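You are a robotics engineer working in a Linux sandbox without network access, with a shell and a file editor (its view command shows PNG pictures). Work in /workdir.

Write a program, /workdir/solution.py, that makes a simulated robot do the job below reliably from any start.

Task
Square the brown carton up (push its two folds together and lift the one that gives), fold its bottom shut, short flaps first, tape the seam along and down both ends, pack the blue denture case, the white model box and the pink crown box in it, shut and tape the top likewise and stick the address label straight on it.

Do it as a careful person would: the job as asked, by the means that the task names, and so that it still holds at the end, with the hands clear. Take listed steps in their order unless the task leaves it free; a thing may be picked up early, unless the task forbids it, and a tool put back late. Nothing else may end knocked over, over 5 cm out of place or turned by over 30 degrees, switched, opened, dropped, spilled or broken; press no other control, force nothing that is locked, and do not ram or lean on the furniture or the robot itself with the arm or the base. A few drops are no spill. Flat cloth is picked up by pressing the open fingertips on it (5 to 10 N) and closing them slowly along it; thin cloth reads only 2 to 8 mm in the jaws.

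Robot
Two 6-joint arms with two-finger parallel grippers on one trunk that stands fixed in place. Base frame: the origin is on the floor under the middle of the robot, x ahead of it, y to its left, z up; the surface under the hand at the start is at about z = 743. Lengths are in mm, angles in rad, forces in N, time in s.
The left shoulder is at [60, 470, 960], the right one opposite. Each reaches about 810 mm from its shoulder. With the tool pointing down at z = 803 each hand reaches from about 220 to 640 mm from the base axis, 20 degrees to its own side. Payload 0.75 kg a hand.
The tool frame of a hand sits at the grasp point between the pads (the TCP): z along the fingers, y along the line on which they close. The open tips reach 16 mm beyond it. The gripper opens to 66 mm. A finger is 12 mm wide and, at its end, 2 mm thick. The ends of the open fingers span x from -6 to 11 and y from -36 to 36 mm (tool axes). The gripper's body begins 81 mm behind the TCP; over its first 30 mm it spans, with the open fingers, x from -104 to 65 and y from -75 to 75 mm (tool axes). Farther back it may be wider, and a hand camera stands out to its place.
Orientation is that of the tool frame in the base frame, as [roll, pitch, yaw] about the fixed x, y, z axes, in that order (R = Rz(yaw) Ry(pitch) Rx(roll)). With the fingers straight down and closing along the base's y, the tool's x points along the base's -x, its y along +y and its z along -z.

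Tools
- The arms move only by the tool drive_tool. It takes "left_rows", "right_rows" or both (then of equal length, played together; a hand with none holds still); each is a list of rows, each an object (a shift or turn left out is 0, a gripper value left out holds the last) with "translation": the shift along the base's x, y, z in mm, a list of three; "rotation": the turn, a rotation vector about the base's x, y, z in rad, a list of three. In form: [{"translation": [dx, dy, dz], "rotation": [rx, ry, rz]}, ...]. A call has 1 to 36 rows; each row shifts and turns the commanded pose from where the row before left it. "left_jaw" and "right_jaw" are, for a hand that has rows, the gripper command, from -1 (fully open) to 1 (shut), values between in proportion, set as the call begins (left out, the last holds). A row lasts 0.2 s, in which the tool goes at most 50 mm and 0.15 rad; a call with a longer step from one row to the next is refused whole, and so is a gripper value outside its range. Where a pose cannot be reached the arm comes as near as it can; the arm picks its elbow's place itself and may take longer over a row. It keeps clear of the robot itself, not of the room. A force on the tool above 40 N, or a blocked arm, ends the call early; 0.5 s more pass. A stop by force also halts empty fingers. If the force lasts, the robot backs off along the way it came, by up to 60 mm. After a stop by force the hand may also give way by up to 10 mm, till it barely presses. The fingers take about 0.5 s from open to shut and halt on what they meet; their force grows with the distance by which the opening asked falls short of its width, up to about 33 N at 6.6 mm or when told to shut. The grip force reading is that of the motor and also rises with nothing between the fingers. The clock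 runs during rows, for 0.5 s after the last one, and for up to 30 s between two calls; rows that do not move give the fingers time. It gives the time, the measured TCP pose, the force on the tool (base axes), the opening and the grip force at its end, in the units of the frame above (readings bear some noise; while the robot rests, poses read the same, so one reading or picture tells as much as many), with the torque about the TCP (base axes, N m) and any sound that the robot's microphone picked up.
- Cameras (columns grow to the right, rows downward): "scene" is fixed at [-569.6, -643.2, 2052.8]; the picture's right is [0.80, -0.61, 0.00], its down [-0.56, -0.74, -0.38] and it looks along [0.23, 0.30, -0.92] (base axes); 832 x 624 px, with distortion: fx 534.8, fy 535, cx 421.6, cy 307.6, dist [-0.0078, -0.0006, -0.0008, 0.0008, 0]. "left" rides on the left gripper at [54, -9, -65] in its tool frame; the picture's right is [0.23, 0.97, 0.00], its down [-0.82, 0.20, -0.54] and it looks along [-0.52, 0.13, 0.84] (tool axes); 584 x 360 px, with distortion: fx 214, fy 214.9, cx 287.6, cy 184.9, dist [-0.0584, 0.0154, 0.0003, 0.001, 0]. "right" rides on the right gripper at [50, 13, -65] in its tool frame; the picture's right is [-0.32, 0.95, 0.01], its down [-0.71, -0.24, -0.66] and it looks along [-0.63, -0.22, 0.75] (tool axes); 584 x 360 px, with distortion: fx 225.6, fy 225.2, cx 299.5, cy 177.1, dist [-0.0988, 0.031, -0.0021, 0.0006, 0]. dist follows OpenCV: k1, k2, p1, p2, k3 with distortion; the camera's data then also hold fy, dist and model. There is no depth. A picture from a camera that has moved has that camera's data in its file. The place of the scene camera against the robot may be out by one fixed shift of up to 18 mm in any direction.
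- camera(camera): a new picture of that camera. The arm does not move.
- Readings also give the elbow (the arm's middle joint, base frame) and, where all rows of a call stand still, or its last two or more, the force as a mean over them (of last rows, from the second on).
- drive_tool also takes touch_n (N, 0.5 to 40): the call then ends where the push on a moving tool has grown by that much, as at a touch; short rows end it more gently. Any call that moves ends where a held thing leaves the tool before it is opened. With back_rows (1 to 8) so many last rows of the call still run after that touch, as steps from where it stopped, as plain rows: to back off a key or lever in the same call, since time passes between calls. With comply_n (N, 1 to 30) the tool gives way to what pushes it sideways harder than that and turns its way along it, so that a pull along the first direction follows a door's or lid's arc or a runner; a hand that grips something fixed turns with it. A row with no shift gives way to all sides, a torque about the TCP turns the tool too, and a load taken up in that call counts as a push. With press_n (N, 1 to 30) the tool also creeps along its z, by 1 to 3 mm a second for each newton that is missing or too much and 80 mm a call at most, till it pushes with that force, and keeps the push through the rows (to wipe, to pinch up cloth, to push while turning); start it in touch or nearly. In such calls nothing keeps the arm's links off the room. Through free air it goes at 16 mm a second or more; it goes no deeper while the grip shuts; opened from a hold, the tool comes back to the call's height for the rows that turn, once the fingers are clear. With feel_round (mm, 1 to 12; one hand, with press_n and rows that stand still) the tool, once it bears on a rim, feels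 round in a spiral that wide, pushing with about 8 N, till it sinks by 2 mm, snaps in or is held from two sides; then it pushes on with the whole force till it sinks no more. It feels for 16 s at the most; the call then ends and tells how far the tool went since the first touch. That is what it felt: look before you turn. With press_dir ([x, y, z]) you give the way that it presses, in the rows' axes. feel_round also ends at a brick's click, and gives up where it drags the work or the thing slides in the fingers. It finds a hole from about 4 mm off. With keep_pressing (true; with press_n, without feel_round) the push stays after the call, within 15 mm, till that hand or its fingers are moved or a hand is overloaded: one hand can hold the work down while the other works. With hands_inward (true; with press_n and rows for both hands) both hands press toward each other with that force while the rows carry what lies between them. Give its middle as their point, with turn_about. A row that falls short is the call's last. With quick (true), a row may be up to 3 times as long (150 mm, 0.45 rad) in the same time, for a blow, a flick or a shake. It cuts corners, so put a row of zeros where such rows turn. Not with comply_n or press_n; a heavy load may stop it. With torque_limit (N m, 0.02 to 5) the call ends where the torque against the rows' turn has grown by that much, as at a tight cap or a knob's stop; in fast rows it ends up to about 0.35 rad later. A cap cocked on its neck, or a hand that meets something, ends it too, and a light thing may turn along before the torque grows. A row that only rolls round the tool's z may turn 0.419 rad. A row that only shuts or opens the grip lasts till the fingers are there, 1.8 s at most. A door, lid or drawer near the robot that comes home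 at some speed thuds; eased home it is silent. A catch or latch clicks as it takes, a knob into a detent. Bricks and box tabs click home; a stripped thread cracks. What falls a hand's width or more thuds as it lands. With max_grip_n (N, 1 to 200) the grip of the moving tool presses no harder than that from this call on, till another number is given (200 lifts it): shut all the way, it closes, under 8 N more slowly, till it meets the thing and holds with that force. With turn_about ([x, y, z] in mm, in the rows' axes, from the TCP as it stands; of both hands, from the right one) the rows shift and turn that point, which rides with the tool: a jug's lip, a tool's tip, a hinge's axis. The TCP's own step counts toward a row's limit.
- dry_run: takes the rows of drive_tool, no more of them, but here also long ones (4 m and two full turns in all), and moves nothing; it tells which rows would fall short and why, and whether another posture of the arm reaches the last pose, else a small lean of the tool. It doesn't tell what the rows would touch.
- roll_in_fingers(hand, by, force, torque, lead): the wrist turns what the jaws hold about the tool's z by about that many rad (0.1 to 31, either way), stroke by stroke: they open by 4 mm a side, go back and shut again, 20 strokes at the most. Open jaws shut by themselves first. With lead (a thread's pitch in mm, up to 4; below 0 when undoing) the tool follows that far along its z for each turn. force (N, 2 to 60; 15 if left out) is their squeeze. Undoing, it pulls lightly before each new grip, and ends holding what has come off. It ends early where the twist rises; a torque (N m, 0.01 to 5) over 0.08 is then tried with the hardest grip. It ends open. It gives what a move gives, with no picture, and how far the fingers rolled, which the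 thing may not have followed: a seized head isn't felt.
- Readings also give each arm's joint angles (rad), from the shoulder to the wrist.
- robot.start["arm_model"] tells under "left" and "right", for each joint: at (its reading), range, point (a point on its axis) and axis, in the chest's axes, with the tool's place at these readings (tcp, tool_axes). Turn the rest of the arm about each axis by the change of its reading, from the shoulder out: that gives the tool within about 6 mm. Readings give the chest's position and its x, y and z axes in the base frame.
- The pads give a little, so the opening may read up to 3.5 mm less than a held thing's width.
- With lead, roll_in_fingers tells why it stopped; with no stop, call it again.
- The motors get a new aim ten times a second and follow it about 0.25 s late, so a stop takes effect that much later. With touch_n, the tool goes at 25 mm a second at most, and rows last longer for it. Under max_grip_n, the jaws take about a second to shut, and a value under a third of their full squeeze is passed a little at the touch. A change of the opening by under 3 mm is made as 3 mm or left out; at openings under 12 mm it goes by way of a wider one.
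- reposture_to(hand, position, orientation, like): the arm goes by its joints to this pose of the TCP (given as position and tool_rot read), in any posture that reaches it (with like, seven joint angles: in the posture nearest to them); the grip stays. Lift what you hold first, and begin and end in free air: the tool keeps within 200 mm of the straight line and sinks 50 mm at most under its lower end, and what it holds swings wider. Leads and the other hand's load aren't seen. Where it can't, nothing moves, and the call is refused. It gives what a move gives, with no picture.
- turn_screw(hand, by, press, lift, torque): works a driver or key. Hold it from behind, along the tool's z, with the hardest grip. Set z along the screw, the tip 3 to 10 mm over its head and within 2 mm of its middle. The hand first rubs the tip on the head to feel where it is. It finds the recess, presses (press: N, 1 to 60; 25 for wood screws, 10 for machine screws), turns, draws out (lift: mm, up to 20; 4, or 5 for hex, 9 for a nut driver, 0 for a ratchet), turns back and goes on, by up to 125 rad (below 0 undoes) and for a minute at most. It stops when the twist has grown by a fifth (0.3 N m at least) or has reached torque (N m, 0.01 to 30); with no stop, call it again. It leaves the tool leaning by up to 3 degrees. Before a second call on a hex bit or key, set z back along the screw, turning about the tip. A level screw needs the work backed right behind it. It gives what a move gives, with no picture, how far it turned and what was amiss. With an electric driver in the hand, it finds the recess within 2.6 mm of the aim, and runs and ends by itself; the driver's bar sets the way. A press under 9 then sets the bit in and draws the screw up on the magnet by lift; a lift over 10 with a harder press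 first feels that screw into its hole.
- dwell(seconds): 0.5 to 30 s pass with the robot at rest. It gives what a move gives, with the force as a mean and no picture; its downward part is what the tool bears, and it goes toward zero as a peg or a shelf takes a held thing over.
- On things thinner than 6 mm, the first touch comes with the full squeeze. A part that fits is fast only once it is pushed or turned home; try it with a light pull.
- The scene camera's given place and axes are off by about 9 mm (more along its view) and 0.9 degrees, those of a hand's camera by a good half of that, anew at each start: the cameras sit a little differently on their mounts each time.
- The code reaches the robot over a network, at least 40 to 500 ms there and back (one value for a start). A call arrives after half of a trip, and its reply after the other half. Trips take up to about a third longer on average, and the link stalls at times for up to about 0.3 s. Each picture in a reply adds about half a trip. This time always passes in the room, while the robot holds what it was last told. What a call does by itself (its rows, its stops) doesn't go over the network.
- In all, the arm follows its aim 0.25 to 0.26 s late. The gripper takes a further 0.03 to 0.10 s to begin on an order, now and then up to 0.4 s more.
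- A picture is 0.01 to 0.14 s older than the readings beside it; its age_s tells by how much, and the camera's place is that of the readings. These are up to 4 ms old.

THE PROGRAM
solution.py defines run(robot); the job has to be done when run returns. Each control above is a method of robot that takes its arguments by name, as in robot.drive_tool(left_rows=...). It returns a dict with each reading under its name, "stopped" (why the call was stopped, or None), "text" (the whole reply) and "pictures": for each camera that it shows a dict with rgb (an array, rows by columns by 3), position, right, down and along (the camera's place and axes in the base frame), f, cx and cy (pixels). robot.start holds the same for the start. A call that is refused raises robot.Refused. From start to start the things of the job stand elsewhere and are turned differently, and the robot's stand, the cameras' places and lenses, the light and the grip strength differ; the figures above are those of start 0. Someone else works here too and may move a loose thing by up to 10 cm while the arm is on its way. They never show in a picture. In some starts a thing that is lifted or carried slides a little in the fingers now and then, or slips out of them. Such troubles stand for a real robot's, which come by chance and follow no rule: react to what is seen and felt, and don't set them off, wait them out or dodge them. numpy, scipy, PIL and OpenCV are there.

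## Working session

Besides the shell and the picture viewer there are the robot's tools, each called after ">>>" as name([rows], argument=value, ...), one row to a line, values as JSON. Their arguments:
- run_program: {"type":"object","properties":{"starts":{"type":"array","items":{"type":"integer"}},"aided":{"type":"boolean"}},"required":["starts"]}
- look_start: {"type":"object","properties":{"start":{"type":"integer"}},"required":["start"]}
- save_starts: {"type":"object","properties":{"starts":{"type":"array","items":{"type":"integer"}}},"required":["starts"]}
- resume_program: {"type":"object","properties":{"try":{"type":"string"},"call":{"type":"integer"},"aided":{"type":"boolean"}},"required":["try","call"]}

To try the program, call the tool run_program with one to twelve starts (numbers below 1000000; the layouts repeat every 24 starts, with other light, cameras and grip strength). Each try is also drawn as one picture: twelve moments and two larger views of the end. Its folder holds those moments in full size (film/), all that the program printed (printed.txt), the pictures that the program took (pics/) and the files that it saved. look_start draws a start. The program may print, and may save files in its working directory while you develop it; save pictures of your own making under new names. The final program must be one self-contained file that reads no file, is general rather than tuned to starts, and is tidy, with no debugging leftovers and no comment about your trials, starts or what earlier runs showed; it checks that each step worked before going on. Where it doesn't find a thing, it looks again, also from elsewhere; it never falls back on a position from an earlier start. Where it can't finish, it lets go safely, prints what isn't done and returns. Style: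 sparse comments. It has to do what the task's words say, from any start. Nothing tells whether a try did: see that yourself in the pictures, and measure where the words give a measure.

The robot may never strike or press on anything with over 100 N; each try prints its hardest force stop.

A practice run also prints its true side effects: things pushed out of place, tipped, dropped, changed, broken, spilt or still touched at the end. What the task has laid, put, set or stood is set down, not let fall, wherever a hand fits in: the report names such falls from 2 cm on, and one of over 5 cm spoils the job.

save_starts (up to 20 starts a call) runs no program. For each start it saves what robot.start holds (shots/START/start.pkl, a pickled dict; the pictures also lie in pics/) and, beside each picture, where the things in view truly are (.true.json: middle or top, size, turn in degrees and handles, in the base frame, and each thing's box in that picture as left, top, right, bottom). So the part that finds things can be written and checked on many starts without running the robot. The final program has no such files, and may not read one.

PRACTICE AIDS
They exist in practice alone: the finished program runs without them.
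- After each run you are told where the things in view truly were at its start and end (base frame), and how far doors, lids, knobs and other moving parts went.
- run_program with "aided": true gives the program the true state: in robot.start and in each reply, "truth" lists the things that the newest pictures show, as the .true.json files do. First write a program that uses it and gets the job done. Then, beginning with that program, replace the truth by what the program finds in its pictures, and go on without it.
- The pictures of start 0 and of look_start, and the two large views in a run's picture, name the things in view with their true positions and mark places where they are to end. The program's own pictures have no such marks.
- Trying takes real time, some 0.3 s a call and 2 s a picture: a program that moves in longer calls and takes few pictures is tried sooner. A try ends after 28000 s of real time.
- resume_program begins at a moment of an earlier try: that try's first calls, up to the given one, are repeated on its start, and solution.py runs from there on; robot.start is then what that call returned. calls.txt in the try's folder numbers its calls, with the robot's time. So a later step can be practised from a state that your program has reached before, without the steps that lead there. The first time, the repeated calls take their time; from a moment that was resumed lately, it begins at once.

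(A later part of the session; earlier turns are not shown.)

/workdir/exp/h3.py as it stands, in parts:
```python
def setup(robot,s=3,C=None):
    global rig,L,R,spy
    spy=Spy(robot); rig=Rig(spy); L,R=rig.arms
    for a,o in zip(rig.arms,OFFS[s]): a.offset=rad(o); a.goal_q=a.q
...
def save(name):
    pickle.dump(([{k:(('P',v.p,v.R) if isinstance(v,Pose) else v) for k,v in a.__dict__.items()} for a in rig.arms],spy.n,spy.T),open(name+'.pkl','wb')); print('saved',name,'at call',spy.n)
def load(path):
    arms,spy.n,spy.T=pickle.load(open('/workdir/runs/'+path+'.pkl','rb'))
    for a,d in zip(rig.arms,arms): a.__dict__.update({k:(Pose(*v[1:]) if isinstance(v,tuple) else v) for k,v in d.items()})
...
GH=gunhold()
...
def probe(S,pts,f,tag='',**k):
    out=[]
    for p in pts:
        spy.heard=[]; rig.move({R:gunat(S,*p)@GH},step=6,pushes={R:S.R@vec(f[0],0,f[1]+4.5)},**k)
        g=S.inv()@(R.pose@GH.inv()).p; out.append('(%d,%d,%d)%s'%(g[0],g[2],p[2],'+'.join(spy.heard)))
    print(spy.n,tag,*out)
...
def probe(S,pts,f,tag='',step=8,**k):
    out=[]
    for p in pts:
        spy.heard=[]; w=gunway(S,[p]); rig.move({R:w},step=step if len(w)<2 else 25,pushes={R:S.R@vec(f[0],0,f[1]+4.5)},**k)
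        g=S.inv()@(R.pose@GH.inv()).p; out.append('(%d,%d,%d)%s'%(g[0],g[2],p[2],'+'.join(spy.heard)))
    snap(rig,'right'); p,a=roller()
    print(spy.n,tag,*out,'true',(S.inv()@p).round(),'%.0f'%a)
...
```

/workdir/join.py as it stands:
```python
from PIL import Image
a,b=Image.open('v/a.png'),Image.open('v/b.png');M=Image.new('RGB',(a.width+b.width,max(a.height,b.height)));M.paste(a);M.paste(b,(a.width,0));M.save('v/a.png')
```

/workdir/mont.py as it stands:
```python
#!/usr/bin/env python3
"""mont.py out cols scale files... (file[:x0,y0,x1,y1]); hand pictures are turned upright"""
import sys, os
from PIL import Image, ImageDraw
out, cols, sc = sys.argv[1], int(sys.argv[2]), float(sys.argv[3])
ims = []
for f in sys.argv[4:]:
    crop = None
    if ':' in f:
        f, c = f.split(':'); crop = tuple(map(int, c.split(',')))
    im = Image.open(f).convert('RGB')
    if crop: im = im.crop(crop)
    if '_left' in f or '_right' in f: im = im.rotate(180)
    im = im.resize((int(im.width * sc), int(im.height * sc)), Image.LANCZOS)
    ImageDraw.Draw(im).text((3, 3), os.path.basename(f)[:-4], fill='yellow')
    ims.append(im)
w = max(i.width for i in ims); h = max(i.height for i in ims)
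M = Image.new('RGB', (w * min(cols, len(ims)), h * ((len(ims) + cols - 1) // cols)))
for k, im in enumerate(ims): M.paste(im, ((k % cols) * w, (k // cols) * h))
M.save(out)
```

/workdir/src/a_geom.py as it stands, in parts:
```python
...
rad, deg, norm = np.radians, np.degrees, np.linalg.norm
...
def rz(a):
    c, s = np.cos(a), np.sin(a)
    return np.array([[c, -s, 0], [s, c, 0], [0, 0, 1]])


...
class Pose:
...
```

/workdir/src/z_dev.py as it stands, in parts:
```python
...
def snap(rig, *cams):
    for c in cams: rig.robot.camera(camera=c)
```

```bash
cd /workdir && cat exp/h3.py
```

```text
def setup(robot,s=3,C=None):
    global rig,L,R,spy
    spy=Spy(robot); rig=Rig(spy); L,R=rig.arms
    for a,o in zip(rig.arms,OFFS[s]): a.offset=rad(o); a.goal_q=a.q
RL=lambda t:axes([sind(t),0,-cosd(t)],[-1,0,0]); RR=lambda t:axes([-sind(t),0,-cosd(t)],[-1,0,0])
eL=vec(2.5,-2,16); eR=vec(2.5,2,16)
C=Pose((384,-32,741),rz(rad(-72)))
PL=lambda x,z,t=12: C@tip_at((x,0,z+1.1),RL(t),eL)
PR=lambda x,z,t=12: C@tip_at((x,0,z+2.4),RR(t),eR)
ang=lambda: spy.T['brown carton left wall']['now']
def st(tag=''): print(spy.n,tag,(C.inv()@L.tip).round(),(C.inv()@R.tip).round(),(C.R.T@R.force).round(),' '.join(w for w in spy.state().split() if not w.endswith('=0') and w[:2] not in('kw','rw')))
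def save(name):
    pickle.dump(([{k:(('P',v.p,v.R) if isinstance(v,Pose) else v) for k,v in a.__dict__.items()} for a in rig.arms],spy.n,spy.T),open(name+'.pkl','wb')); print('saved',name,'at call',spy.n)
def load(path):
    arms,spy.n,spy.T=pickle.load(open('/workdir/runs/'+path+'.pkl','rb'))
    for a,d in zip(rig.arms,arms): a.__dict__.update({k:(Pose(*v[1:]) if isinstance(v,tuple) else v) for k,v in d.items()})
AL=lambda t:axes([sind(t),0,-cosd(t)],[0,1,0]); AR=lambda t:axes([-sind(t),0,-cosd(t)],[0,-1,0])
LEAD=vec(-2,0,16)
QL=lambda x,z,t=20,y=0: C@tip_at((x,y,z+1.1),AL(t),LEAD)
QR=lambda x,z,t=20,y=0: C@tip_at((x,y,z+2.2),AR(t),LEAD)
def refit():
    global C
    t=spy.T['brown carton']; C=Pose((*t['centre'][:2],741),rz(rad(t['yaw'])))
Z0={}
def free(): return {L:0*UP,R:0*UP}
def pop():
    rig.swing({L:L.ik(QL(-110,120))[0],R:R.ik(QR(250,120))[0]},gaps={L:30,R:30})
    snap(rig,'left')
    for zr in (7.6,8.6,6.6,9.6):
        refit()
        rig.move({L:QL(-108,15),R:QR(248,20)},pushes=free(),hold=2)
        rig.move({L:QL(-106,2.5),R:QR(246,zr)},step=5);rig.settle(L,R,within=.6,tries=3)
        rig.move({L:QL(-99,2.5),R:QR(239,zr)},step=2)
        rig.play({},pushes={L:C.R[:,0]*17-UP*2,R:-C.R[:,0]*15},hold=3)
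        rig.move({R:QR(239,zr+20)},step=5); st('lift')
        if ang()>4: return
        rig.move({R:QR(239,zr+1)},step=5)
        rig.play({},pushes=free(),hold=3)
    raise Failed('pop')
TZ=741
def boxpose():
    T=spy.T; g=lambda n:vec(*T['brown carton '+n]['centre'])
    l,r,b=g('left wall'),g('right wall'),g('back wall'); c=(l+r)/2; x=unit(r-l)
    z=-vec(*T['brown carton left wall']['axis']); z=unit(np.cross(x,c-b))
    return Pose(c,np.column_stack([x,np.cross(z,x),z]))
def clamp(B,side,c,s,al,out=0,xs=1):
    s=B.R@s; n=B.R[:,0]*side
    z=-(n*cosd(al)+s*sind(al)); x=(-s*cosd(al)+n*sind(al))*xs
    return tip_at(B@(vec(side*(104+out+5*abs(sind(al))),0,0)+c),axes(z,np.cross(z,x)),vec(3,0,16))
def roll(B0,Phi,to,c,s,al0,low,xs=(1,1),F=7):
    H=lambda B,al,out=0:{L:clamp(B,-1,c,s,al,out,xs[0]),R:clamp(B,1,c,s,al,out,xs[1])}
    up0=(B0.R@s)[2]
    way=[]
    for t,lift in [(0,15)]+[(t,20) for t in np.linspace(0,1,int(abs(Phi)/15)+1)[1:]]+[(1,0)]:
        Rb=B0.R@rx(rad(Phi*t)); p=B0.p+t*(vec(*to,0)-B0.p)
        p[2]=TZ+1.5+lift-min((Rb@vec(0,y,z))[2] for y in(-74,74) for z in(low,115.5))
        way.append(H(Pose(p,Rb),al0*np.clip((Rb@s)[2]/up0,-1,1)))
    rig.swing({a:a.plan([p.shifted(UP*110),p]+[w[a] for w in way])[1][0] for a,p in H(B0,al0,25).items()},gaps={L:60,R:60})
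    rig.move(H(B0,al0,15)); rig.move(H(B0,al0),step=5)
    rig.play({},pushes={L:B0.R[:,0]*F,R:-B0.R[:,0]*F},hold=3); st('clamp');qerr()
    for ws in (way[:2],way[2:5],way[5:-1]):
        rig.move({a:[w[a] for w in ws] for a in (L,R)},step=15); st('r')
    rig.move(way[-1],step=6); st('down')
    B1=Pose(p,Rb); al=al0*np.clip((Rb@s)[2]/up0,-1,1)
    rig.play({},pushes=free(),hold=2)
    rig.move({a:[p,p.shifted(UP*150)] for a,p in H(B1,al,25).items()}); st('free')
    return B1
def lookat(arm,p,target):
    z=unit(vec(*target)-p); side=unit(np.cross(UP,z))
    Rl=axes(z,side)@ry(rad(20)); rig.swing({arm:arm.plan([Pose(p,Rl)])[1][0]},gaps={arm:66}); snap(rig,arm.name)
def stand():
    B=boxpose(); x=B.R[:,0]*(1 if B.R[1,0]<0 else -1)
    return Pose(B.p+UP*45.5,rz(np.arctan2(x[1],x[0])))

def qerr(): print('qerr',*[deg(a.q-a.goal_q).round() for a in rig.arms])
def stand():
    T=spy.T; g=lambda n:vec(*T['brown carton '+n]['centre'])
    l,r=g('left wall'),g('right wall'); x=r-l
    return Pose((l+r)/2+UP*45.5,rz(np.arctan2(x[1],x[0])))
def fl(S,side,psi,r=45,t=25,off=0,half=100,y=0):
    p=vec(side*(half-r*sind(psi)+(9+off)*cosd(psi)),y*side,r*cosd(psi)+(9+off)*sind(psi)+1.5)
    return S@tip_at(p,(AL if side<0 else AR)(t),vec(3,0,12))
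def both(f): return {L:f(-1),R:f(1)}
def sf(tag): print(spy.n,tag,(C.R.T@L.force).round()[::2],(C.R.T@R.force).round()[::2],(R.pose.p-R.goal.p).round(),' '.join(w for w in spy.state().split() if not w.endswith('=0') and w[:2] not in('kw','rw')))
def fl(S,side,psi,r=48,off=0,half=100,skew=0,tmin=30):
    t=np.clip(108-psi*1.0,tmin,82)
    corner=vec(3+5*np.clip((t+psi-90)/4,-1,1),0,16)
    p=vec(side*(-r*sind(psi)+(4+off)*cosd(psi)),0,r*cosd(psi)+(4+off)*sind(psi)+1.5)
    return S@Pose((side*half,0,0),rz(rad(skew)))@tip_at(p,(AL if side<0 else AR)(t),corner)
def lf(S,side,psi,r=50,off=0,t=42):
    corner=vec(3+5*np.clip((t+psi-90)/4,-1,1),0,16)
    p=vec(side*(70-r*sind(psi)+(4+off)*cosd(psi)),0,r*cosd(psi)+(4+off)*sind(psi)+1.5)
    return S@Pose(R=rz(rad(-90)))@tip_at(p,(AL if side<0 else AR)(t),corner)
def pinch(S,e,s,psi,t=50,x=60,r=42,back=0):
    f=vec(0,-s*sind(psi),cosd(psi)); z=-(e*EX*sind(t)+f*cosd(t)); xx=e*EX*cosd(t)-f*sind(t)
    return (S@tip_at(vec(e*x,s*72,0)+r*f,axes(z,np.cross(z,xx)))).ahead(-back)
def strad(S,e,s,phi,y,z,t=50,x=55,back=0):
    f=vec(0,-s*sind(phi),cosd(phi)); zz=-(e*EX*sind(t)+f*cosd(t)); xx=e*EX*cosd(t)-f*sind(t)
    return (S@tip_at(vec(e*x,s*y,z),axes(zz,np.cross(zz,xx)))).ahead(-back)
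def gunhold(beta=10,u=-190,w=-3,k=-1):
    z=vec(sind(beta),0,-cosd(beta)); x=k*vec(cosd(beta),0,sind(beta))
    return Pose((u,36,w),axes(z,np.cross(z,x)))
GH=gunhold()
def guntruth():
    t=spy.T['red tape gun']; return Pose(t['centre'],rz(rad(t['yaw'])))@Pose((143,-53,0))
def gunat(S,x,z,psi,y=0):
    u=vec(sind(psi),0,-cosd(psi)); return S@Pose((x,y,z),np.column_stack([u,np.cross(EY,u),EY]))
def gs(tag,S):
    g=R.pose@GH.inv(); t=spy.T['red tape gun']
    print(spy.n,tag,(S.inv()@g.p).round(),'F',(S.R.T@R.force).round(),'w',R.width,'slip',(g.inv()@vec(*t['centre'])-vec(-143,53,0)).round(),(g.inv()@vec(*t['handles'][0])-vec(-236,36,0)).round(),[(n,t.get('centre'),t.get('size')) for n,t in spy.now.items() if 'tape' in n and 'gun' not in n])
def takegun(G=Pose((449,-366,770),rz(rad(13)))@Pose((143,-53,0))):
    P=G@GH
    rig.swing({R:R.plan([P.shifted(UP*90),P])[1][0]},gaps={R:46})
    rig.move({R:P.shifted(UP*30)}); rig.settle(R); rig.move({R:P},step=10); rig.settle(R); snap(rig,'right')
    rig.jaws({R:0},hold=4); gs('grip',G)
    rig.move({R:P.shifted(UP*120)},step=15,pushes={R:UP*3},hold=2); gs('lift',G)
def takegun(G=Pose((449,-366,770),rz(rad(13)))@Pose((143,-53,0)),tilt=18):
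    global GH
    GH=gunhold(5,-236,9); P=G@GH
    rig.swing({R:R.plan([P.shifted(UP*90),P])[1][0]},gaps={R:46})
    rig.move({R:P.shifted(UP*30)}); rig.settle(R); rig.move({R:P},step=10); rig.settle(R); snap(rig,'right')
    rig.jaws({R:0},hold=4); gs('grip',G)
    for a in (20,45,70):
        rig.move({R:G@Pose((-236+a*1.5,36,9+240*sind(a)),gunhold(5+(tilt-5)*a/70).R)},step=20,pushes={R:UP*3}); gb(a)
    rig.move({R:R.goal.shifted(UP*60)},step=15,pushes={R:UP*4.5},hold=3); gb('hang'); snap(rig,'right')
def gb(tag):
    t=spy.T['red tape gun']; c=R.pose.inv()@vec(*t['centre']); h=R.pose.inv()@vec(*t['handles'][0])
    b=deg(np.arctan2(c[2]-h[2],h[0]-c[0])); print(spy.n,tag,'beta %.0f'%b,'c',c.round(),'h',h.round(),'F',R.force.round(),'w',R.width,t['tilt']); return b
def gunfit():
    global GH
    t=spy.T['red tape gun']; c=R.pose.inv()@vec(*t['centre']); h=R.pose.inv()@vec(*t['handles'][0])
    g=gunhold(deg(np.arctan2(c[2]-h[2],h[0]-c[0]))); GH=Pose(vec(-236,36,0)-g.R@h,g.R)
def sp(S,e,s,psi,r=45,off=0,t=40,x=0,gap=14,az=0):
    y=72-r*sind(psi)+(2+off)*cosd(psi)+(gap/2+2)*min(1,2.5*cosd(psi)); z=r*cosd(psi)+(2+off)*sind(psi)
    return S@tip_at(vec(e*x,s*y,z),rz(rad(-e*az))@(AL if e<0 else AR)(t),vec(8,0,16))
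def shut(S):
    ys={-1:7,1:53}
    F=lambda psi,off=0,tmin=30:both(lambda e:fl(S@Pose((0,ys[e],0)),e,psi,off=off,tmin=tmin if e<0 else 45))
    n=lambda psi,f:both(lambda e:S.R@vec(-e*cosd(psi),0,-sind(psi))*f)
    P=lambda phi,back=0:strad(S,1,1,phi,72-2*sind(phi),2*cosd(phi),t=45,x=56,back=back)
    N=lambda psi,off=0,up=0:sp(S,-1,-1,psi,r=57-psi/9,off=off,x=25,t=28).shifted(UP*up)
    K=lambda psi,off=0,up=0:sp(S,1,1,psi,r=57-psi/9,off=off,x=25,t=28,az=50).shifted(UP*up)
    later={L:[N(0,20,60),N(0),N(90)],R:[P(0),P(25),P(50)]}
    rig.swing({a:a.plan([F(0,25)[a].shifted(UP*70)]+[F(p)[a] for p in range(0,91,15)]+later[a])[1][0] for a in (L,R)},gaps={L:36,R:66})
    rig.move(F(0,20)); rig.settle(L,R); rig.move(F(0),step=6); sf('touch')
    for psi in (25,50,70,95):
        rig.move(F(psi),step=6,spin=.08,pushes=n(psi,3))
    sf('short')
    rig.move({R:P(0)},step=8,gaps={R:20},pushes={R:-UP*3}); rig.jaws({R:0}); sf('pinch')
    rig.move({R:P(25)},spin=.07); sf(25); rig.move({R:P(50)},spin=.07); sf(50)
    rig.move({L:[L.goal.shifted(UP*90),N(0,20,50)]},gaps={L:14},pushes={L:0*UP}); rig.move({L:N(0,15)}); sf('by')
    for psi in (30,60,90):
        rig.move({L:N(psi)},step=7,pushes={L:S.R@vec(0,cosd(psi),-sind(psi))*(3 if psi<90 else 8)}); sf(psi)
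    rig.jaws({R:16},hold=2); rig.move({R:[P(50,70),K(20,20,60)]},pushes={R:0*UP}); sf('out')
    rig.move({R:K(20,15)})
    for psi in (40,65,90):
        rig.move({R:K(psi)},step=7,pushes={R:S.R@vec(0,-cosd(psi),-sind(psi))*(3 if psi<90 else 6)}); sf(psi)

def sf(tag): print(spy.n,tag,*[(C.R.T@(a.pose.p-a.goal.p)).round() for a in (L,R)],' '.join(w for w in spy.state().split() if not w.endswith('=0') and w[:2] not in('kw','rw')))
def shove(a,pose,n,f,most=9):
    rig.move({a:pose},step=7,pushes={a:n*f})
    for _ in range(3):
        lag=(a.goal.p-a.pose.p)@n
        if abs(lag)<3: break
        soft=(a.fk(a.goal_q+a.give(a.goal_q,n)).p-a.goal.p)@n
        f=np.clip(f+.8*lag/soft,0,most); rig.play({},pushes={a:n*f},hold=1)
    return f
def shut(S):
    ys={-1:5,1:53}
    F=lambda psi,off=0,tmin=30:both(lambda e:fl(S@Pose((0,ys[e],0)),e,psi,off=off,tmin=tmin if e<0 else 45))
    n=lambda psi,f:both(lambda e:S.R@vec(-e*cosd(psi),0,-sind(psi))*f)
    S0=S
    P=lambda phi,back=0:strad(S0,1,1,phi,72-2*sind(phi),2*cosd(phi),t=45,x=56,back=back)
    N=lambda psi,off=0,up=0:sp(S,-1,-1,psi,r=57-psi/9,off=off,x=25,t=28).shifted(UP*up)
    K=lambda psi,off=0,up=0:sp(S,1,1,psi,r=57-psi/9,off=off,x=25,t=28,az=50).shifted(UP*up)
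    later={L:[N(0,20,60),N(0),N(90)],R:[P(0),P(25),P(50)]}
    rig.swing({a:a.plan([F(0,25)[a].shifted(UP*70)]+[F(p)[a] for p in range(0,91,15)]+later[a])[1][0] for a in (L,R)},gaps={L:36,R:66})
    rig.move(F(0,20)); rig.settle(L,R); rig.move(F(0),step=6); sf('touch')
    for psi in (25,50,70,95):
        rig.move(F(psi),step=6,spin=.08,pushes=n(psi,3))
    sf('short')
    rig.move({R:P(0)},step=8,gaps={R:20,L:12},pushes={R:-UP*3}); rig.jaws({R:0}); sf('pinch')
    rig.move({R:P(35)},spin=.07); sf(35)
    rig.move({L:[L.goal.shifted(UP*90),N(0,20,50)],R:P(50)},gaps={L:14},pushes={L:0*UP}); S=stand(); rig.move({L:N(0,15)}); sf('by')
    f=3.5
    for psi in (25,50,72):
        f=shove(L,N(psi),S.R@vec(0,cosd(psi),-sind(psi)),f); sf((psi,round(f,1)))
    rig.move({L:N(90)},step=7,pushes={L:-UP*9}); sf(90)
    rig.jaws({R:16},hold=2); rig.move({R:[P(50,70),K(20,20,60)]},pushes={R:0*UP}); sf('out'); S=stand()
    rig.move({R:K(20,15)}); f=3.5
    for psi in (35,55,75):
        f=shove(R,K(psi),S.R@vec(0,-cosd(psi),-sind(psi)),f); sf((psi,round(f,1)))
    rig.move({R:K(90)},step=7,pushes={R:-UP*9}); sf(90)
def shove2(poses,ns,f,most=10):
    rig.move(poses,step=7,pushes={a:ns[a]*f for a in ns})
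    for _ in range(3):
        lag=sum((a.goal.p-a.pose.p)@ns[a] for a in ns)
        if abs(lag)<6: break
        soft=sum((a.fk(a.goal_q+a.give(a.goal_q,n)).p-a.goal.p)@n for a,n in ns.items())
        f=float(np.clip(f+.8*lag/soft,0,most)); rig.play({},pushes={a:ns[a]*f for a in ns},hold=1)
    return f
def longs(k=1):
    S=stand()
    P=lambda phi,back=0,dy=0:both(lambda e:strad(S,e,k*e,phi,72-dy-2*sind(phi),2*cosd(phi),t=50,x=58,back=back))
    N=lambda psi,off=0,up=0:both(lambda e:sp(S,e,k*e,psi,r=57-psi/9,off=off,x=18,t=40,az=45 if e>0 else 0).shifted(UP*up))
    rig.swing({a:a.plan([P(0)[a].shifted(UP*100),P(0)[a],P(20)[a],P(40)[a],P(62)[a]])[1][0] for a in (L,R)},gaps={L:30,R:30})
    rig.move({a:p.shifted(UP*80) for a,p in P(0,8,3).items()}); rig.settle(L,R); rig.move({a:p.shifted(UP*24) for a,p in P(0,10,3).items()},step=12); sf('in')
    rig.move(P(0,0,3),step=8,pushes={L:-UP*3,R:-UP*3}); sf('down')
    rig.move(P(0),gaps={L:0,R:0},hold=3); sf('pinch')
    for phi in (30,62):
        rig.move(P(phi),spin=.07); sf(phi)
    rig.jaws({L:22,R:22},hold=2); rig.move({a:[P(45,15)[a],P(35,75)[a]] for a in (L,R)},pushes=free()); sf('out'); S=stand()
    rig.swing({a:a.plan([N(25,20,50)[a],N(25)[a],N(90)[a]])[1][0] for a in (L,R)},gaps={L:14,R:14})
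    rig.move(N(25,15)); sf('by'); f=4
    for psi in (40,60,80,90):
        f=shove2(N(psi),both(lambda e:S.R@vec(0,-k*e*cosd(psi),-sind(psi))),f+.7); sf((psi,round(f,1)))
    rig.move({a:N(60) [a].shifted(UP*70) for a in (L,R)},pushes=free(),step=15,hold=2); sf('off')
def longs():
    S=stand()
    P=lambda phi,back=0,dy=0,r=4:both(lambda e:strad(S,e,e,phi,72-dy-r*sind(phi),r*cosd(phi),t=47,x=66,back=back))
    N=lambda psi,off=0,up=0:both(lambda e:sp(S,e,-e,psi,r=55-psi/7,off=off,x=20,t=40,az=10 if e>0 else 0).shifted(UP*up))
    rig.swing({a:a.plan([P(0)[a].shifted(UP*100),P(0)[a],P(20)[a],P(48)[a]])[1][0] for a in (L,R)},gaps={L:30,R:30})
    rig.move({a:p.shifted(UP*80) for a,p in P(0,6,3).items()}); rig.settle(L,R); rig.move({a:p.shifted(UP*18) for a,p in P(0,7,3).items()},step=12)
    rig.move(P(0,0,3),step=8,pushes={L:-UP*4,R:-UP*4}); sf('down')
    rig.move(P(0),gaps={L:0,R:0},hold=3)
    for phi in (30,48):
        rig.move(P(phi),spin=.07); sf(phi)
    rig.move(P(22),pushes=free()); sf('back')
    rig.jaws({L:20,R:20},hold=2); rig.move(P(22,10,0,100),step=20); sf('out'); S=stand()
    rig.swing({a:a.plan([N(20,25,60)[a],N(25)[a],N(90)[a]])[1][0] for a in (L,R)},gaps={L:14,R:14}); save('a')
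    rig.move(N(20,15)); sf('by'); f=4
    for psi in (35,55,75,88):
        f=shove2(N(psi),both(lambda e:S.R@vec(0,e*cosd(psi),-sind(psi))),f+.7); sf((psi,round(f,1)))
    rig.move({a:N(60) [a].shifted(UP*70) for a in (L,R)},pushes=free(),step=15,hold=2); sf('off')
GUN=vec((0,0,14,15),(0,0,-14,15),(-35,18,0,30),*[(-107+30*cosd(a),60+30*sind(a),0,29) for a in range(0,360,60)],(-180,36,0,18),(-210,36,0,18))
def palm(S,x,y,z,az=40,t=58):
    d=vec(sind(az),cosd(az),0); zz=d*sind(t)-UP*cosd(t); xx=d*cosd(t)+UP*sind(t)
    return S@tip_at(vec(x,y,z+2),axes(zz,np.cross(zz,xx)),vec(-3,0,16))
def probe(S,pts,f,tag='',**k):
    out=[]
    for p in pts:
        spy.heard=[]; rig.move({R:gunat(S,*p)@GH},step=6,pushes={R:S.R@vec(f[0],0,f[1]+4.5)},**k)
        g=S.inv()@(R.pose@GH.inv()).p; out.append('(%d,%d,%d)%s'%(g[0],g[2],p[2],'+'.join(spy.heard)))
    print(spy.n,tag,*out)
def gunway(S,pts):
    g=R.goal@GH.inv(); way=[]
    for p in pts:
        h=gunat(S,*p); n=int(norm(turn_of(h.R@g.R.T))/.09)+1
        way+=[g.toward(h,(i+1)/n)@GH for i in range(n)]; g=h
    return way
def roller():
    t=spy.T['red tape gun']; g=R.pose@GH.inv(); c,h=g.inv()@vec(*t['centre']),g.inv()@vec(*t['handles'][0])
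    a=np.arctan2(*(c-h)[1::-1])-np.arctan2(17,93); p=c+rz(a)@vec(143,-53,0); p[2]=c[2]+(c-h)[2]*143/93
    return g@p,deg(a)
def probe(S,pts,f,tag='',step=8,**k):
    out=[]
    for p in pts:
        spy.heard=[]; w=gunway(S,[p]); rig.move({R:w},step=step if len(w)<2 else 25,pushes={R:S.R@vec(f[0],0,f[1]+4.5)},**k)
        g=S.inv()@(R.pose@GH.inv()).p; out.append('(%d,%d,%d)%s'%(g[0],g[2],p[2],'+'.join(spy.heard)))
    snap(rig,'right'); p,a=roller()
    print(spy.n,tag,*out,'true',(S.inv()@p).round(),'%.0f'%a)
def regrip():
    global GH
    p,a=roller(); g=R.pose@GH.inv(); new=Pose(p,g.R@rz(rad(a))); GH=new.inv()@R.pose
G3=Pose((449,-366,770),rz(rad(13)))@Pose((143,-53,0))
def gunarc(G,a,t=None):
    t=5+20*a/65 if t is None else t
    return G@tip_at((10-246*cosd(a)+24*sind(a),36,-28+246*sind(a)+24*cosd(a)),gunhold(t).R,vec(0,0,13))
def laygun(G=G3):
    rig.move({R:gunarc(G,72).shifted(UP*40)}); rig.settle(R)
    rig.move({R:gunarc(G,72)},step=8,pushes={R:UP*3})
    rig.move({R:[gunarc(G,a) for a in range(66,-1,-6)]},step=20,pushes={R:UP*1},hold=2)
    rig.jaws({R:46}); rig.move({R:R.goal.shifted(UP*80)},pushes={R:0*UP}); snap(rig,'right'); t=spy.T['red tape gun']; print('laid',t['centre'],t['yaw'],t['tilt'],spy.heard); R.load=np.zeros((0,4))
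def drag(A,S,S1,at,out,f=8,t=12):
    H=lambda S,z:S@Pose((*at,z+2),rz(rad(out+180)))@tip_at((0,0,0),AL(t),vec(8,0,16))
    way=[H(S.toward(S1,k),0) for k in np.linspace(0,1,13)]
    rig.swing({A:A.plan([H(S,50)]+way)[1][0]},gaps={A:66})
    rig.move({A:H(S,10)}); rig.settle(A); rig.move({A:way[0]},step=5,pushes={A:-UP*f},hold=2)
    rig.move({A:way[1:]},step=15,hold=2); print((A.pose.p-A.goal.p).round(),deg(turn_of(A.pose.R@A.goal.R.T)).round())
    rig.move({A:H(S1,50)},pushes={A:0*UP},step=15); snap(rig,A.name,'scene'); S=stand(); print('want',S1.p,deg(S1.yaw),'got',S.p,deg(S.yaw)); sf('')
    return S1 if 'dry' in os.environ.get('D','') else S
```

```bash
cd /workdir; for r in 050 051 052 053 055; do echo == $r; cut -c1-260 runs/${r}_start3/printed.txt; done; ls exp; cat exp/e28.py
```

```text
== 050
139 held [-3. 12. -0.] [-0. -1.  2.] C=[341, -63, 857] y-62 t90 fb=90 ft=5 kb=90 lb=89 lw=90 rb=89
saved a at call 141
145 wall (-108,-51,-6) (-107,-21,-6) (-107,-8,-10) true [-114.   -8.  -10.] 2
147 edge (-105,2,-15) true [-112.   -8.    1.] 1
150 top (-108,0,-25) (-97,6,-30) true [-106.  -20.    8.] 3
saved b at call 150
151 aside [-0. -3.  0.] [-5. -3. -8.] C=[328, -68, 857] y-68 t90 fb=90 ft=4 kb=53 lb=90 lw=90 rb=90
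155 along (-40,9,-30) (29,9,-35) (94,8,-45) true [ 87. -24.  11.] 3
saved c at call 155
157 tilt (96,14,-70) true [ 95. -28.  11.] 1
160 corner (110,19,-70) (117,11,-70) true [119. -23.   2.] -1
164 down (101,15,-70) (102,10,-70) (103,-7,-70) true [ 94. -28.   7.] 6
saved d at call 164
167 away (152,-29,-60) (222,-26,-35) true [246. -24. -39.] -6
168 end [-0. -4.  0.] [ 1.  1. -1.] C=[322, -57, 858] y-67 t90 fb=90 ft=2 kb=42 lb=89 lw=90 rb=89
172 look [ 1. -1.  3.] [1. 0. 1.] C=[326, -56, 858] y-66 t90 fb=50 ft=1 kb=42 lb=86 lw=90 rb=87
saved e at call 172
== 051
152 1 (51,13,-22) true [52. -7. 11.] -0
154 2 (49,13,-22)rip true [50. -9. 12.] 0
161 up (53,40,-25) (50,60,-25) (53,81,-25) (74,67,-45) (104,68,-45) (134,67,-45)snap true [136.  -9.  63.] -0
163 over (86,43,-100) true [ 84. -12.  35.] -0
165 -100 (86,14,-100)rip true [ 84. -12.  12.] 1
167 top (89,9,-70) true [ 86. -14.  11.] 2
saved a at call 167
171 round (111,10,-70) (122,11,-70) (123,-7,-70) true [112. -12.  10.] 5
175 wall (75,-6,-70)snap (74,-10,-70) (72,-30,-70) true [ 55. -19.  11.] 11
saved b at call 175
182 away (143,-41,-60)rip (172,-47,-60) (191,-46,-60)snap (210,-46,-60) (231,-46,-60) (229,-46,-25) true [226.   8. -48.] 0
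183 end [-1.  2.  1.] [-1.  1. -1.] C=[349, -63, 858] y-61 t90 fb=90 kb=90 lb=90 lw=89 rb=90
== 052
144 4 (-107,-45,-6) true [-121.   -9.  -61.] 3
146 5.5 (-101,-46,-6) true [-122.   -5.  -62.] 4
148 7 (-94,-46,-6) true [-122.    1.  -61.] 6
150 8.5 (-91,-39,-6) true [-121.    3.  -54.] 6
150 stuck [-5. 14. -0.] [19. 17.  1.] C=[329, -61, 857] y-62 t90 fb=90 ft=7 kb=90 lb=90 lw=90 rb=90
Traceback (most recent call last):
  File "solution.py", line 659, in run
    probe(S,[(-114,-20,-8),(-114,-2,-10)],(f,0),'wall')
    ~~~~~^^^^^^^^^^^^^^^^^^^^^^^^^^^^^^^^^^^^^^^^^^^^^^
  File "solution.py", line 642, in probe
    spy.heard=[]; w=gunway(S,[p]); rig.move({R:w},step=step if len(w)<2 else 25,pushes={R:S.R@vec(f[0],0,f[1]+4.5)},**k)
                                   ~~~~~~~~^^^^^^^^^^^^^^^^^^^^^^^^^^^^^^^^^^^^^^^^^^^^^^^^^^^^^^^^^^^^^^^^^^^^^^^^^^^^^
  File "solution.py", line 319, in move
    raise Failed(f'the {arm.name} arm does not reach {b.p.round()} {deg(q).round()}')
<run_path>.Failed: the right arm does not reach [ 352.   67. 1150.] [ 68.  46.  10. -20.  92.  34.]
== 053
143 4 (-106,-5,-8) true [-113.   -5.  -20.] 1
145 6 (-100,-5,-8) true [-113.   -0.  -20.] 2
147 8 (-90,-15,-8) true [-112.    7.  -30.] 4
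149 10 (-83,-2,-8) true [-114.   11.  -14.] 6
149 stuck [-3. 11. -0.] [27. 23.  5.] C=[340, -64, 857] y-62 t90 fb=90 ft=5 kb=90 rb=90
151 wall (-82,-3,-15) true [-116.   16.  -14.] 7
153 edge (-107,17,-30) true [-86.   8.  11.] -5
155 over (-94,15,-30) true [-91.   7.  11.] -1
158 top (-96,15,-28)rip (-93,15,-28) true [-89.   6.  11.] -2
saved b at call 158
160 aside [ 0.  1. -0.] [-3. -2.  3.] C=[341, -63, 857] y-62 t90 fb=90 ft=4 kb=90 rb=90
165 along (-41,9,-20)rip (27,10,-20)rip, rip (96,9,-20)rip, rip true [95. -2. 12.] 1
saved c at call 165
168 tilt (131,13,-20) (129,4,-80) true [133.   2.  -9.] -2
170 drop (124,-31,-80) true [126.  -4. -34.] -0
173 down (100,-35,-80)rip (100,-52,-80) true [108.  11. -74.] -5
saved d at call 173
177 away (153,-51,-70) (232,-48,-60)snap (228,-46,-25) true [249.  14. -50.] -5
178 end [-0.  1. -0.] [-3. -1. -1.] C=[338, -59, 857] y-60 t90 fb=90 ft=3 kb=90 rb=90
182 look [ 1. -1.  2.] [-2. -1. -1.] C=[341, -58, 858] y-60 t90 fb=90 ft=1 kb=90 lb=90 lw=90 rb=90
saved e at call 182
== 055
188 by (136,-69,-85) true [136.  -1. -72.] 1
191 low wall (104,-72,-85) (102,-80,-85) true [102.  -1. -83.] -0
195 away (152,-51,-70) (232,-47,-60) (229,-46,-25) true [228.   1. -46.] -0
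199 over (135,30,-35) (-68,29,-35) true [-69.  -3.  30.] -1
202 top (-67,9,-32) (-93,8,-32)rip true [-97.  -5.  10.] 1
206 back (-125,13,-35)snap (-132,-4,-30) (-131,-29,-12) true [-137.   -6.  -29.] 1
saved a at call 206
208 press (-94,-27,-8)rip true [-128.   -6.  -26.] 7
211 press (-81,-26,-5) (-81,-16,-10) true [-128.   -4.  -13.] 9
215 off (-131,-14,-30) (-132,30,-40) (135,51,-40)snap true [126. -21.  54.] 2
219 look [ 1. -1.  2.] [ 2. -1.  0.] C=[335, -48, 858] y-59 t90 fb=90 ft=1 kb=90 lb=90 lw=90 rb=90
saved e at call 219
e1.py
e10.py
e11.py
e12.py
e13.py
e14.py
e15.py
e16.py
e17.py
e18.py
e19.py
e2.py
e20.py
e21.py
e22.py
e23.py
e24.py
e25.py
e26.py
e27.py
e28.py
e29.py
e3.py
e4.py
e5.py
e6.py
e7.py
e8.py
e9.py
h3.py
def run(robot):
    global GH
    setup(robot); load('053_start3/e'); S=stand(); GH=Pose(*pickle.load(open('/workdir/runs/044_start3/gh.pkl','rb')))
    fit=(lambda:0) if 'dry' in os.environ.get('D','') else regrip
    regrip()
    P=lambda z:palm(S,35,-55,z,az=34,t=60)
    rig.swing({L:L.plan([P(70).shifted(vec(-90,80,0)),P(0)])[1][0]},gaps={L:0}); rig.move({L:P(20)}); rig.move({L:P(0)},step=6,pushes={L:-UP*15})
    probe(S,[(135,-62,-85)],(0,0),'by'); fit()
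    probe(S,[(113,-62,-85),(113,-75,-85)],(-6,0),'low wall')
    probe(S,[(150,-45,-70),(230,-45,-60),(230,-45,-25)],(0,0),'away'); snap(rig,'scene')
    probe(S,[(130,35,-35),(-70,30,-35)],(0,0),'over',step=25); fit()
    probe(S,[(-70,12,-32),(-97,12,-32)],(0,-5),'top')
    probe(S,[(-132,14,-35),(-135,-5,-30),(-130,-32,-12)],(0,0),'back'); save('a')
    probe(S,[(-113,-32,-8)],(5,0),'press')
    probe(S,[(-113,-32,-5),(-113,-15,-10)],(9,0),'press')
    probe(S,[(-140,-10,-30),(-140,35,-40),(130,55,-40)],(0,0),'off',step=20)
    rig.move({L:[L.goal.shifted(UP*50),palm(S,-120,-140,90,az=65,t=45)]},pushes={L:0*UP})
    lookat(L,S@vec(-180,-30,70),S@vec(-80,0,0)); sf('look'); save('e')
```

```bash
cd /workdir && cat exp/e26.py; cat runs/047_start3/printed.txt | cut -c1-220; cat mk.sh dry.py; cat exp/e23.py
```

```text
def run(robot):
    global GH
    setup(robot); load('044_start3/g'); S=Pose((411,-29,903),rz(rad(-61))); GH=Pose(*pickle.load(open('/workdir/runs/044_start3/gh.pkl','rb')))
    G=lambda x,z,psi:gunat(S,x,z,psi)@GH
    F=lambda x,z:{R:S.R@vec(x,0,z+4.5)}
    T=lambda z:S@tip_at((-72,0,z+2),AL(36),vec(8,0,16))
    rig.move({L:L.goal.shifted(UP*50)})
    rig.swing({L:L.plan([T(110),T(0)])[1][0]},gaps={L:66})
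    rig.move({L:T(55)}); rig.settle(L); rig.move({L:T(18)},step=6,pushes={L:-UP*8}); rig.move({L:T(0)},step=6,pushes={L:-UP*14},gaps={L:36},hold=2)
    known=set(spy.T)
    def rep(tag,c='left'):
        snap(rig,c); gs(tag,S); sf(tag); print([t for n,t in spy.now.items() if n not in known])
    rig.move({R:[G(130,60,-20).shifted(S.R[:,1]*30),G(35,35,-30)]}); rig.settle(R); rep('by'); save('a')
    rig.move({R:G(35,12,-30)},step=5,pushes=F(0,-8),hold=5)
    rig.move({R:G(70,12,-30)},step=6); rep('top')
    rig.move({R:[G(72,12,-5),G(100,12,5)]},step=6); rep('top2'); save('b')
    rig.move({R:[G(102,12,-50),G(112,9,-50)]},step=8,pushes=F(0,-5))
    rig.move({R:[G(116,0,-50),G(116,-45,-50)]},step=6,pushes=F(-5,-2)); rep('wall','scene'); save('c')
    rig.move({R:G(120,-45,-30)},step=8); rep('cut','scene')
    rig.move({R:G(170,-50,-35)},step=8,pushes=F(0,0)); rep('off','scene')
150 by [37.  4. 37.] F [  0.  -9. -10.] w 21.8 slip [ 2. -2. -4.] [ 3. -3.  2.] []
150 by [-1.  1.  1.] [1. 1. 2.] C=[349, -63, 858] y-61 t90 fb=90 kb=90 lb=90 lw=89 rb=90
[]
saved a at call 150
   #151 heard: rip
   #152 heard: rip
153 top [60. -3. 12.] F [-2. -7. -2.] w 21.8 slip [ 1. -0. -2.] [ 1. -2.  3.] []
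153 top [-1.  2.  1.] [-5. -1. -2.] C=[349, -63, 858] y-61 t90 fb=90 kb=90 lb=90 lw=89 rb=90
[]
   #154 heard: rip
155 top2 [96.  1. 12.] F [ 4. -8. -2.] w 21.8 slip [-1.  1. -4.] [-1.  0.  1.] []
155 top2 [-1.  2.  1.] [-3. -1.  0.] C=[349, -63, 858] y-61 t90 fb=90 kb=90 lb=90 lw=89 rb=90
[]
saved b at call 155
   #156 heard: rip
158 wall [100.  -8. -52.] F [ 3. -0.  0.] w 22.4 slip [  3. -12.   5.] [ 2. -5.  4.] []
158 wall [-1.  2.  1.] [-19.  -3.  -4.] C=[349, -63, 858] y-61 t90 fb=90 kb=90 lb=90 lw=89 rb=90
[]
saved c at call 158
160 cut [110.  -2. -47.] F [ 4.  1. -6.] w 22.4 slip [  2. -11.   5.] [ 0. -2.  3.] []
160 cut [-1.  2.  1.] [-13.  -3.  -1.] C=[349, -63, 858] y-61 t90 fb=90 kb=90 lb=90 lw=89 rb=90
[]
   #161 heard: snap
162 off [173.  -1. -52.] F [-4. -8. -6.] w 22.8 slip [  3. -11.   5.] [ 1. -3.  4.] []
162 off [-1.  2.  1.] [ 0. -0. -0.] C=[349, -63, 858] y-61 t90 fb=90 kb=90 lb=90 lw=89 rb=90
[]
#!/bin/sh
cd /workdir; cat src/a_geom.py src/b_arm.py src/z_dev.py exp/h3.py exp/$1.py > solution.py; python3 -m py_compile solution.py
"""kinematic dry run of solution.py (experiments)"""
import pickle,runpy,sys,os,numpy as np
os.chdir('/tmp')
g={}; exec(compile(open('/workdir/solution.py').read(),'solution.py','exec'),g)
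class Fake:
    Refused=Exception
    start=pickle.load(open('/workdir/shots/3/start.pkl','rb'))
    def camera(s,**k): return {}
    def dwell(s,**k): return {}
def play(self,tracks,pushes=None,gaps=None,hold=0,**o):
    n=max([len(t) for t in tracks.values()]+[0]); at=lambda a,i:(tracks.get(a) or [a.goal_q])[min(i,len(tracks.get(a) or [0])-1)]
    for a,v in (gaps or {}).items(): a.gap=v
    cl=[g['clearance'](self.left.balls(at(self.left,i)),[self.right.balls(at(self.right,i))]) for i in range(n)]
    if cl and min(cl)<12: print('    arms %.0f at %d/%d'%(min(cl),np.argmin(cl),n),[f.lineno for f in __import__('traceback').extract_stack()[1:-1]])
    for a,t in tracks.items():
        r=[a.room(q) for q in t]; i=int(np.argmin(r)); j=abs(np.diff([a.goal_q]+t,axis=0)).max()
        if r[i]<.12 or j>.3 or '-v' in sys.argv: print('   ',a.name,'room %.2f jump %.2f'%(r[i],j),np.degrees(t[i]).round(),'end',np.degrees(t[-1]).round())
        a.goal_q=t[-1]; a.raw_q=t[-1]-a.offset; a.raw=a.fk(a.raw_q)
    return True
g['Rig'].play=play
g['Rig'].swing=lambda s,goals,gaps=None:play(s,{a:list(np.linspace(a.goal_q,q,40)) for a,q in goals.items()},gaps=gaps)
if '-s' not in sys.argv: g['st']=lambda *a:None
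g['gs']=g['sf']=lambda *a:None; g['gb']=lambda *a:90
g['run'](Fake())
def run(robot):
    global GH
    setup(robot); load('042_start3/b'); S=stand()
    rig.move({a:a.goal.ahead(-70) for a in (L,R)})
    takegun(); assert R.width>10; T=lambda t:Pose((570,-350,1170),rz(rad(13))@gunhold(t).R)
    rig.move({R:[T(25),T(62)]},hold=3); lookat(L,vec(380,20,1150),R.pose.p-UP*100); gb('tilted'); rig.move({R:T(45)}); snap(rig,'left'); gb('seen'); gunfit()
    if 'dry' in os.environ.get('D',''): g=gunhold(137); GH=Pose(vec(-236,36,0)-g.R@vec(-15,4,13),g.R)
    R.load=carried(GH.inv(),GUN); print(GH.p,deg(turn_of(GH.R)))
    P=lambda y,z:palm(S,35+y*.6,y,z,az=32)
    rig.swing({L:L.plan([P(35,110),P(18,0)])[1][0]},gaps={L:0})
    rig.move({L:P(35,60)}); save('g')
    for z,y,f in ((35,32,5),(15,25,9),(0,18,12)):
        rig.move({L:P(y,z)},step=7,pushes={L:-UP*f}); snap(rig,'left'); sf(z)
    G=lambda x,z,psi:gunat(S,x,z,psi)@GH
    rig.move({R:[G(130,60,-20).shifted(S.R[:,1]*70),G(0,50,-25).shifted(S.R[:,1]*60),G(-140,30,-25),G(-135,-45,-8)]},step=30); rig.settle(R)
    snap(rig,'left','scene'); gs('by',S); gunfit(); pickle.dump((GH.p,GH.R),open('gh.pkl','wb')); save('a')
```

```bash
cd /workdir && cat > exp/e30.py <<'E'
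def run(robot):
    global GH
    setup(robot); load('047_start3/a'); S=Pose((411,-29,903),rz(rad(-61))); GH=Pose(*pickle.load(open('/workdir/runs/044_start3/gh.pkl','rb')))
    fit=(lambda:0) if 'dry' in os.environ.get('D','') else regrip
    probe(S,[(140,40,-30),(140,20,-80)],(0,0),'by',step=20); fit()
    probe(S,[(130,-28,-80)],(0,0),'by'); fit()
    for f in (1.5,3,5,8):
        probe(S,[(114,-28,-80)],(-f,0),'wall %g'%f,hold=2)
    save('a')
    probe(S,[(114,-15,-80),(114,-2,-80)],(-5,0),'up')
    probe(S,[(108,8,-75)],(-4,-3),'corner')
    probe(S,[(90,10,-60),(60,10,-45),(35,10,-40)],(0,-4),'rev')
    snap(rig,'left','scene')
    probe(S,[(40,60,-40),(140,60,-40)],(0,0),'off',step=20)
    snap(rig,'left','scene')
E
./mk.sh e30 && D=dry python3 dry.py | cut -c1-200
```

```text
151 by (139,39,-30) (140,20,-80) true [38. -9. 34.] -50
152 by (129,-28,-80) true [38. -9. 34.] -50
153 wall 1.5 (114,-28,-80) true [38. -9. 34.] -50
154 wall 3 (114,-27,-80) true [38. -9. 34.] -50
155 wall 5 (114,-27,-80) true [38. -9. 34.] -50
156 wall 8 (114,-27,-80) true [38. -9. 34.] -50
saved a at call 156
157 up (114,-15,-80) (114,-2,-80) true [38. -9. 34.] -50
158 corner (108,8,-75) true [38. -9. 34.] -45
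159 rev (90,10,-60) (59,9,-45) (34,10,-40) true [38. -9. 34.] -10
162 off (39,60,-40) (139,59,-40) true [38. -9. 34.] -10
```

>>> resume_program(try="047_start3", call=150, aided=true)

```text
start 3: the program ran to its end; ended at 289 s after 29 calls; force stops 0; side effects: wj carton back bottom is still touched; wj carton front bottom is still touched; wj gun is still touched; picture: runs/056_start3/film.png
truly, at the start (base frame, mm): brown carton middle [384.0, -32.0, 743.0], turned -72.0 degrees; blue denture case middle [373.0, 136.0, 761.0], turned 132.0 degrees; brown carton inside top [347.0, -44.0, 815.0], turned -72.0 degrees; white model box middle [559.0, 181.0, 765.0], turned -59.0 degrees; pink crown box middle [458.0, 172.0, 754.0], turned 147.0 degrees; address label middle [696.0, 163.0, 816.0], turned -87.0 degrees; brown carton back bottom flap middle [351.0, -190.0, 752.0], turned to 0.0 degrees (shut 90.0, open 0.0); brown carton front bottom flap middle [307.0, -57.0, 743.0], turned to 0.0 degrees (shut 90.0, open 0.0); brown carton left bottom flap middle [301.0, -28.0, 749.0], turned to 0.0 degrees (shut 90.0, open 0.0); brown carton back wall middle [428.0, -164.0, 752.0], turned to 178.0 degrees (shut 90.0, open 0.0); brown carton left wall middle [375.0, -3.0, 749.0], turned to 2.0 degrees (shut 90.0, open 0.0); brown carton right bottom flap middle [365.0, -217.0, 745.0], turned to -0.0 degrees (shut 90.0, open 0.0); brown carton left top flap middle [448.0, 21.0, 749.0], turned to 0.0 degrees (shut 90.0, open 0.0); brown carton right wall middle [438.0, -193.0, 745.0], turned to 2.0 degrees (shut 90.0, open 0.0); brown carton back top flap middle [506.0, -139.0, 752.0], turned to 0.0 degrees (shut 90.0, open 0.0);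 brown carton front top flap middle [461.0, -6.0, 743.0], turned to 0.0 degrees (shut 90.0, open 0.0)
truly, at the end (base frame, mm): brown carton middle [349.0, -63.0, 858.0], turned -61.0 degrees; brown carton inside top [412.0, -29.0, 897.0], turned -61.0 degrees; white model box middle [559.0, 181.0, 765.0], turned -59.0 degrees; address label middle [696.0, 163.0, 816.0], turned -87.0 degrees; brown carton left bottom flap middle [380.0, 29.0, 899.0], turned to 90.0 degrees (shut 90.0, open 0.0); brown carton left wall middle [363.0, 61.0, 858.0], turned to 89.8 degrees (shut 90.0, open 0.0); brown carton back bottom flap middle [444.0, -11.0, 903.0], turned to 90.3 degrees (shut 90.0, open 0.0); brown carton front bottom flap middle [381.0, -46.0, 903.0], turned to 90.3 degrees (shut 90.0, open 0.0); brown carton back wall middle [475.0, 6.0, 858.0], turned to 90.2 degrees (shut 90.0, open 0.0); red tape gun middle [513.0, -200.0, 1098.0], turned 123.0 degrees; brown carton left top flap middle [363.0, 61.0, 780.0], turned to -0.0 degrees (shut 90.0, open 0.0); brown carton right bottom flap middle [444.0, -87.0, 899.0], turned to 90.0 degrees (shut 90.0, open 0.0); brown carton front top flap middle [350.0, -63.0, 776.0], turned to 0.4 degrees (shut 90.0, open 0.0); brown carton right wall middle [462.0, -118.0, 858.0], turned to 89.8 degrees (shut 90.0, open 0.0); brown carton right top flap middle [461.0, -118.0, 780.0], turned to 0.2 degrees (shut 90.0, open 0.0); label feeder middle [722.0, 164.0, 779.0], turned -87.0 degrees
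truly, parts that move: brown carton back bottom flap turns from 90 (shut) to 0 (open) degrees: 0 at the start, 0 to 90.3 on the way, 90.3 at the end; brown carton front bottom flap turns from 90 (shut) to 0 (open) degrees: 0 at the start, 0 to 90.3 on the way, 90.3 at the end; brown carton left bottom flap turns from 90 (shut) to 0 (open) degrees: 0 at the start, 0 to 90 on the way, 90 at the end; brown carton back wall turns from 90 (shut) to 0 (open) degrees: 178 at the start, 90.2 to 178 on the way, 90.2 at the end; brown carton left wall turns from 90 (shut) to 0 (open) degrees: 2 at the start, 2 to 89.8 on the way, 89.8 at the end; brown carton right bottom flap turns from 90 (shut) to 0 (open) degrees: -0 at the start, -0 to 90 on the way, 90 at the end; brown carton left top flap turns from 90 (shut) to 0 (open) degrees: 0 at the start, 0 to 0 on the way, -0 at the end; brown carton right wall turns from 90 (shut) to 0 (open) degrees: 2 at the start, 2 to 89.8 on the way, 89.8 at the end
153 by (143,39,-30) (140,12,-80) true [141. -11.   3.] -1
155 by (131,-33,-80) true [131.  -3. -32.] 1
157 wall 1.5 (114,-37,-80) true [116.  -2. -42.] -1
159 wall 3 (111,-37,-80) true [115.   5. -51.] -4
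161 wall 5 (107,-36,-80) true [116.   9. -58.] -5
163 wall 8 (107,-37,-80) true [116.   9. -58.] -5
saved a at call 163
166 up (107,-24,-80) (107,-11,-80) true [115.  11. -33.] -5
168 corner (105,-6,-75) true [115.   9. -27.] -6
172 rev (102,-5,-60) (95,-7,-45)rip (82,-6,-40)rip true [121. -13. -22.] -11
177 off (43,59,-40)rip (146,57,-40) true [170.  -1.  46.] -7
```

```bash
cd /workdir && ls runs/056_start3/pics | grep png | tail -8; cat sat.py; grep -n "" runs/056_start3/calls.txt | tail -22 | cut -c1-150
```

```text
208_right.png
210_right.png
214_right.png
215_left.png
216_scene.png
219_right.png
220_left.png
221_scene.png
#!/usr/bin/env python3
"""sat.py scale files[:crop] : pictures beside their (R-B)/(R+B) maps -> v/a.png"""
import sys,cv2,numpy as np
out=[]
for f in sys.argv[2:]:
    c=None
    if ':' in f: f,c=f.split(':'); c=list(map(int,c.split(',')))
    im=cv2.imread(f)
    if c: im=im[c[1]:c[3],c[0]:c[2]]
    if 'scene' not in f: im=im[::-1,::-1]
    a=cv2.GaussianBlur(im.astype('f'),(0,0),.7); s=(a[...,2]-a[...,0])/(a[...,2]+a[...,0]+5)
    m=cv2.applyColorMap(np.clip((s-.1)/.45*255,0,255).astype('u1'),cv2.COLORMAP_JET)
    out.append(cv2.resize(np.hstack([im,m]),None,fx=float(sys.argv[1]),fy=float(sys.argv[1]),interpolation=cv2.INTER_CUBIC))
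out+=[0*out[0]]*(len(out)%2 if len(out)>1 else 0); cv2.imwrite('v/a.png',np.vstack([np.hstack(out[i:i+2]) for i in range(0,len(out),2)]))
158:158 271.1 s drive_tool
159:159 271.3 s camera
160:160 272.7 s drive_tool
161:161 272.9 s camera
162:162 274.2 s drive_tool
163:163 274.4 s camera
164:164 275.6 s drive_tool
165:165 276.7 s drive_tool
166:166 276.9 s camera
167:167 278.7 s drive_tool
168:168 278.8 s camera
169:169 280.8 s drive_tool
170:170 282.7 s drive_tool
171:171 284.6 s drive_tool
172:172 284.8 s camera
173:173 285.0 s camera
174:174 285.3 s camera
175:175 286.7 s drive_tool
176:176 288.4 s drive_tool
177:177 288.5 s camera
178:178 288.8 s camera
179:179 289.1 s camera
```

```bash
cd /workdir && P=runs/056_start3/pics; ./sat.py 3 $P/216_scene.png:560,215,690,335 $P/221_scene.png:560,215,690,335; cp v/a.png v/b.png; ./mont.py v/a.png 3 0.89 $P/214_right.png $P/219_right.png $P/220_left.png; python3 join.py
```

```text
(no output)
```

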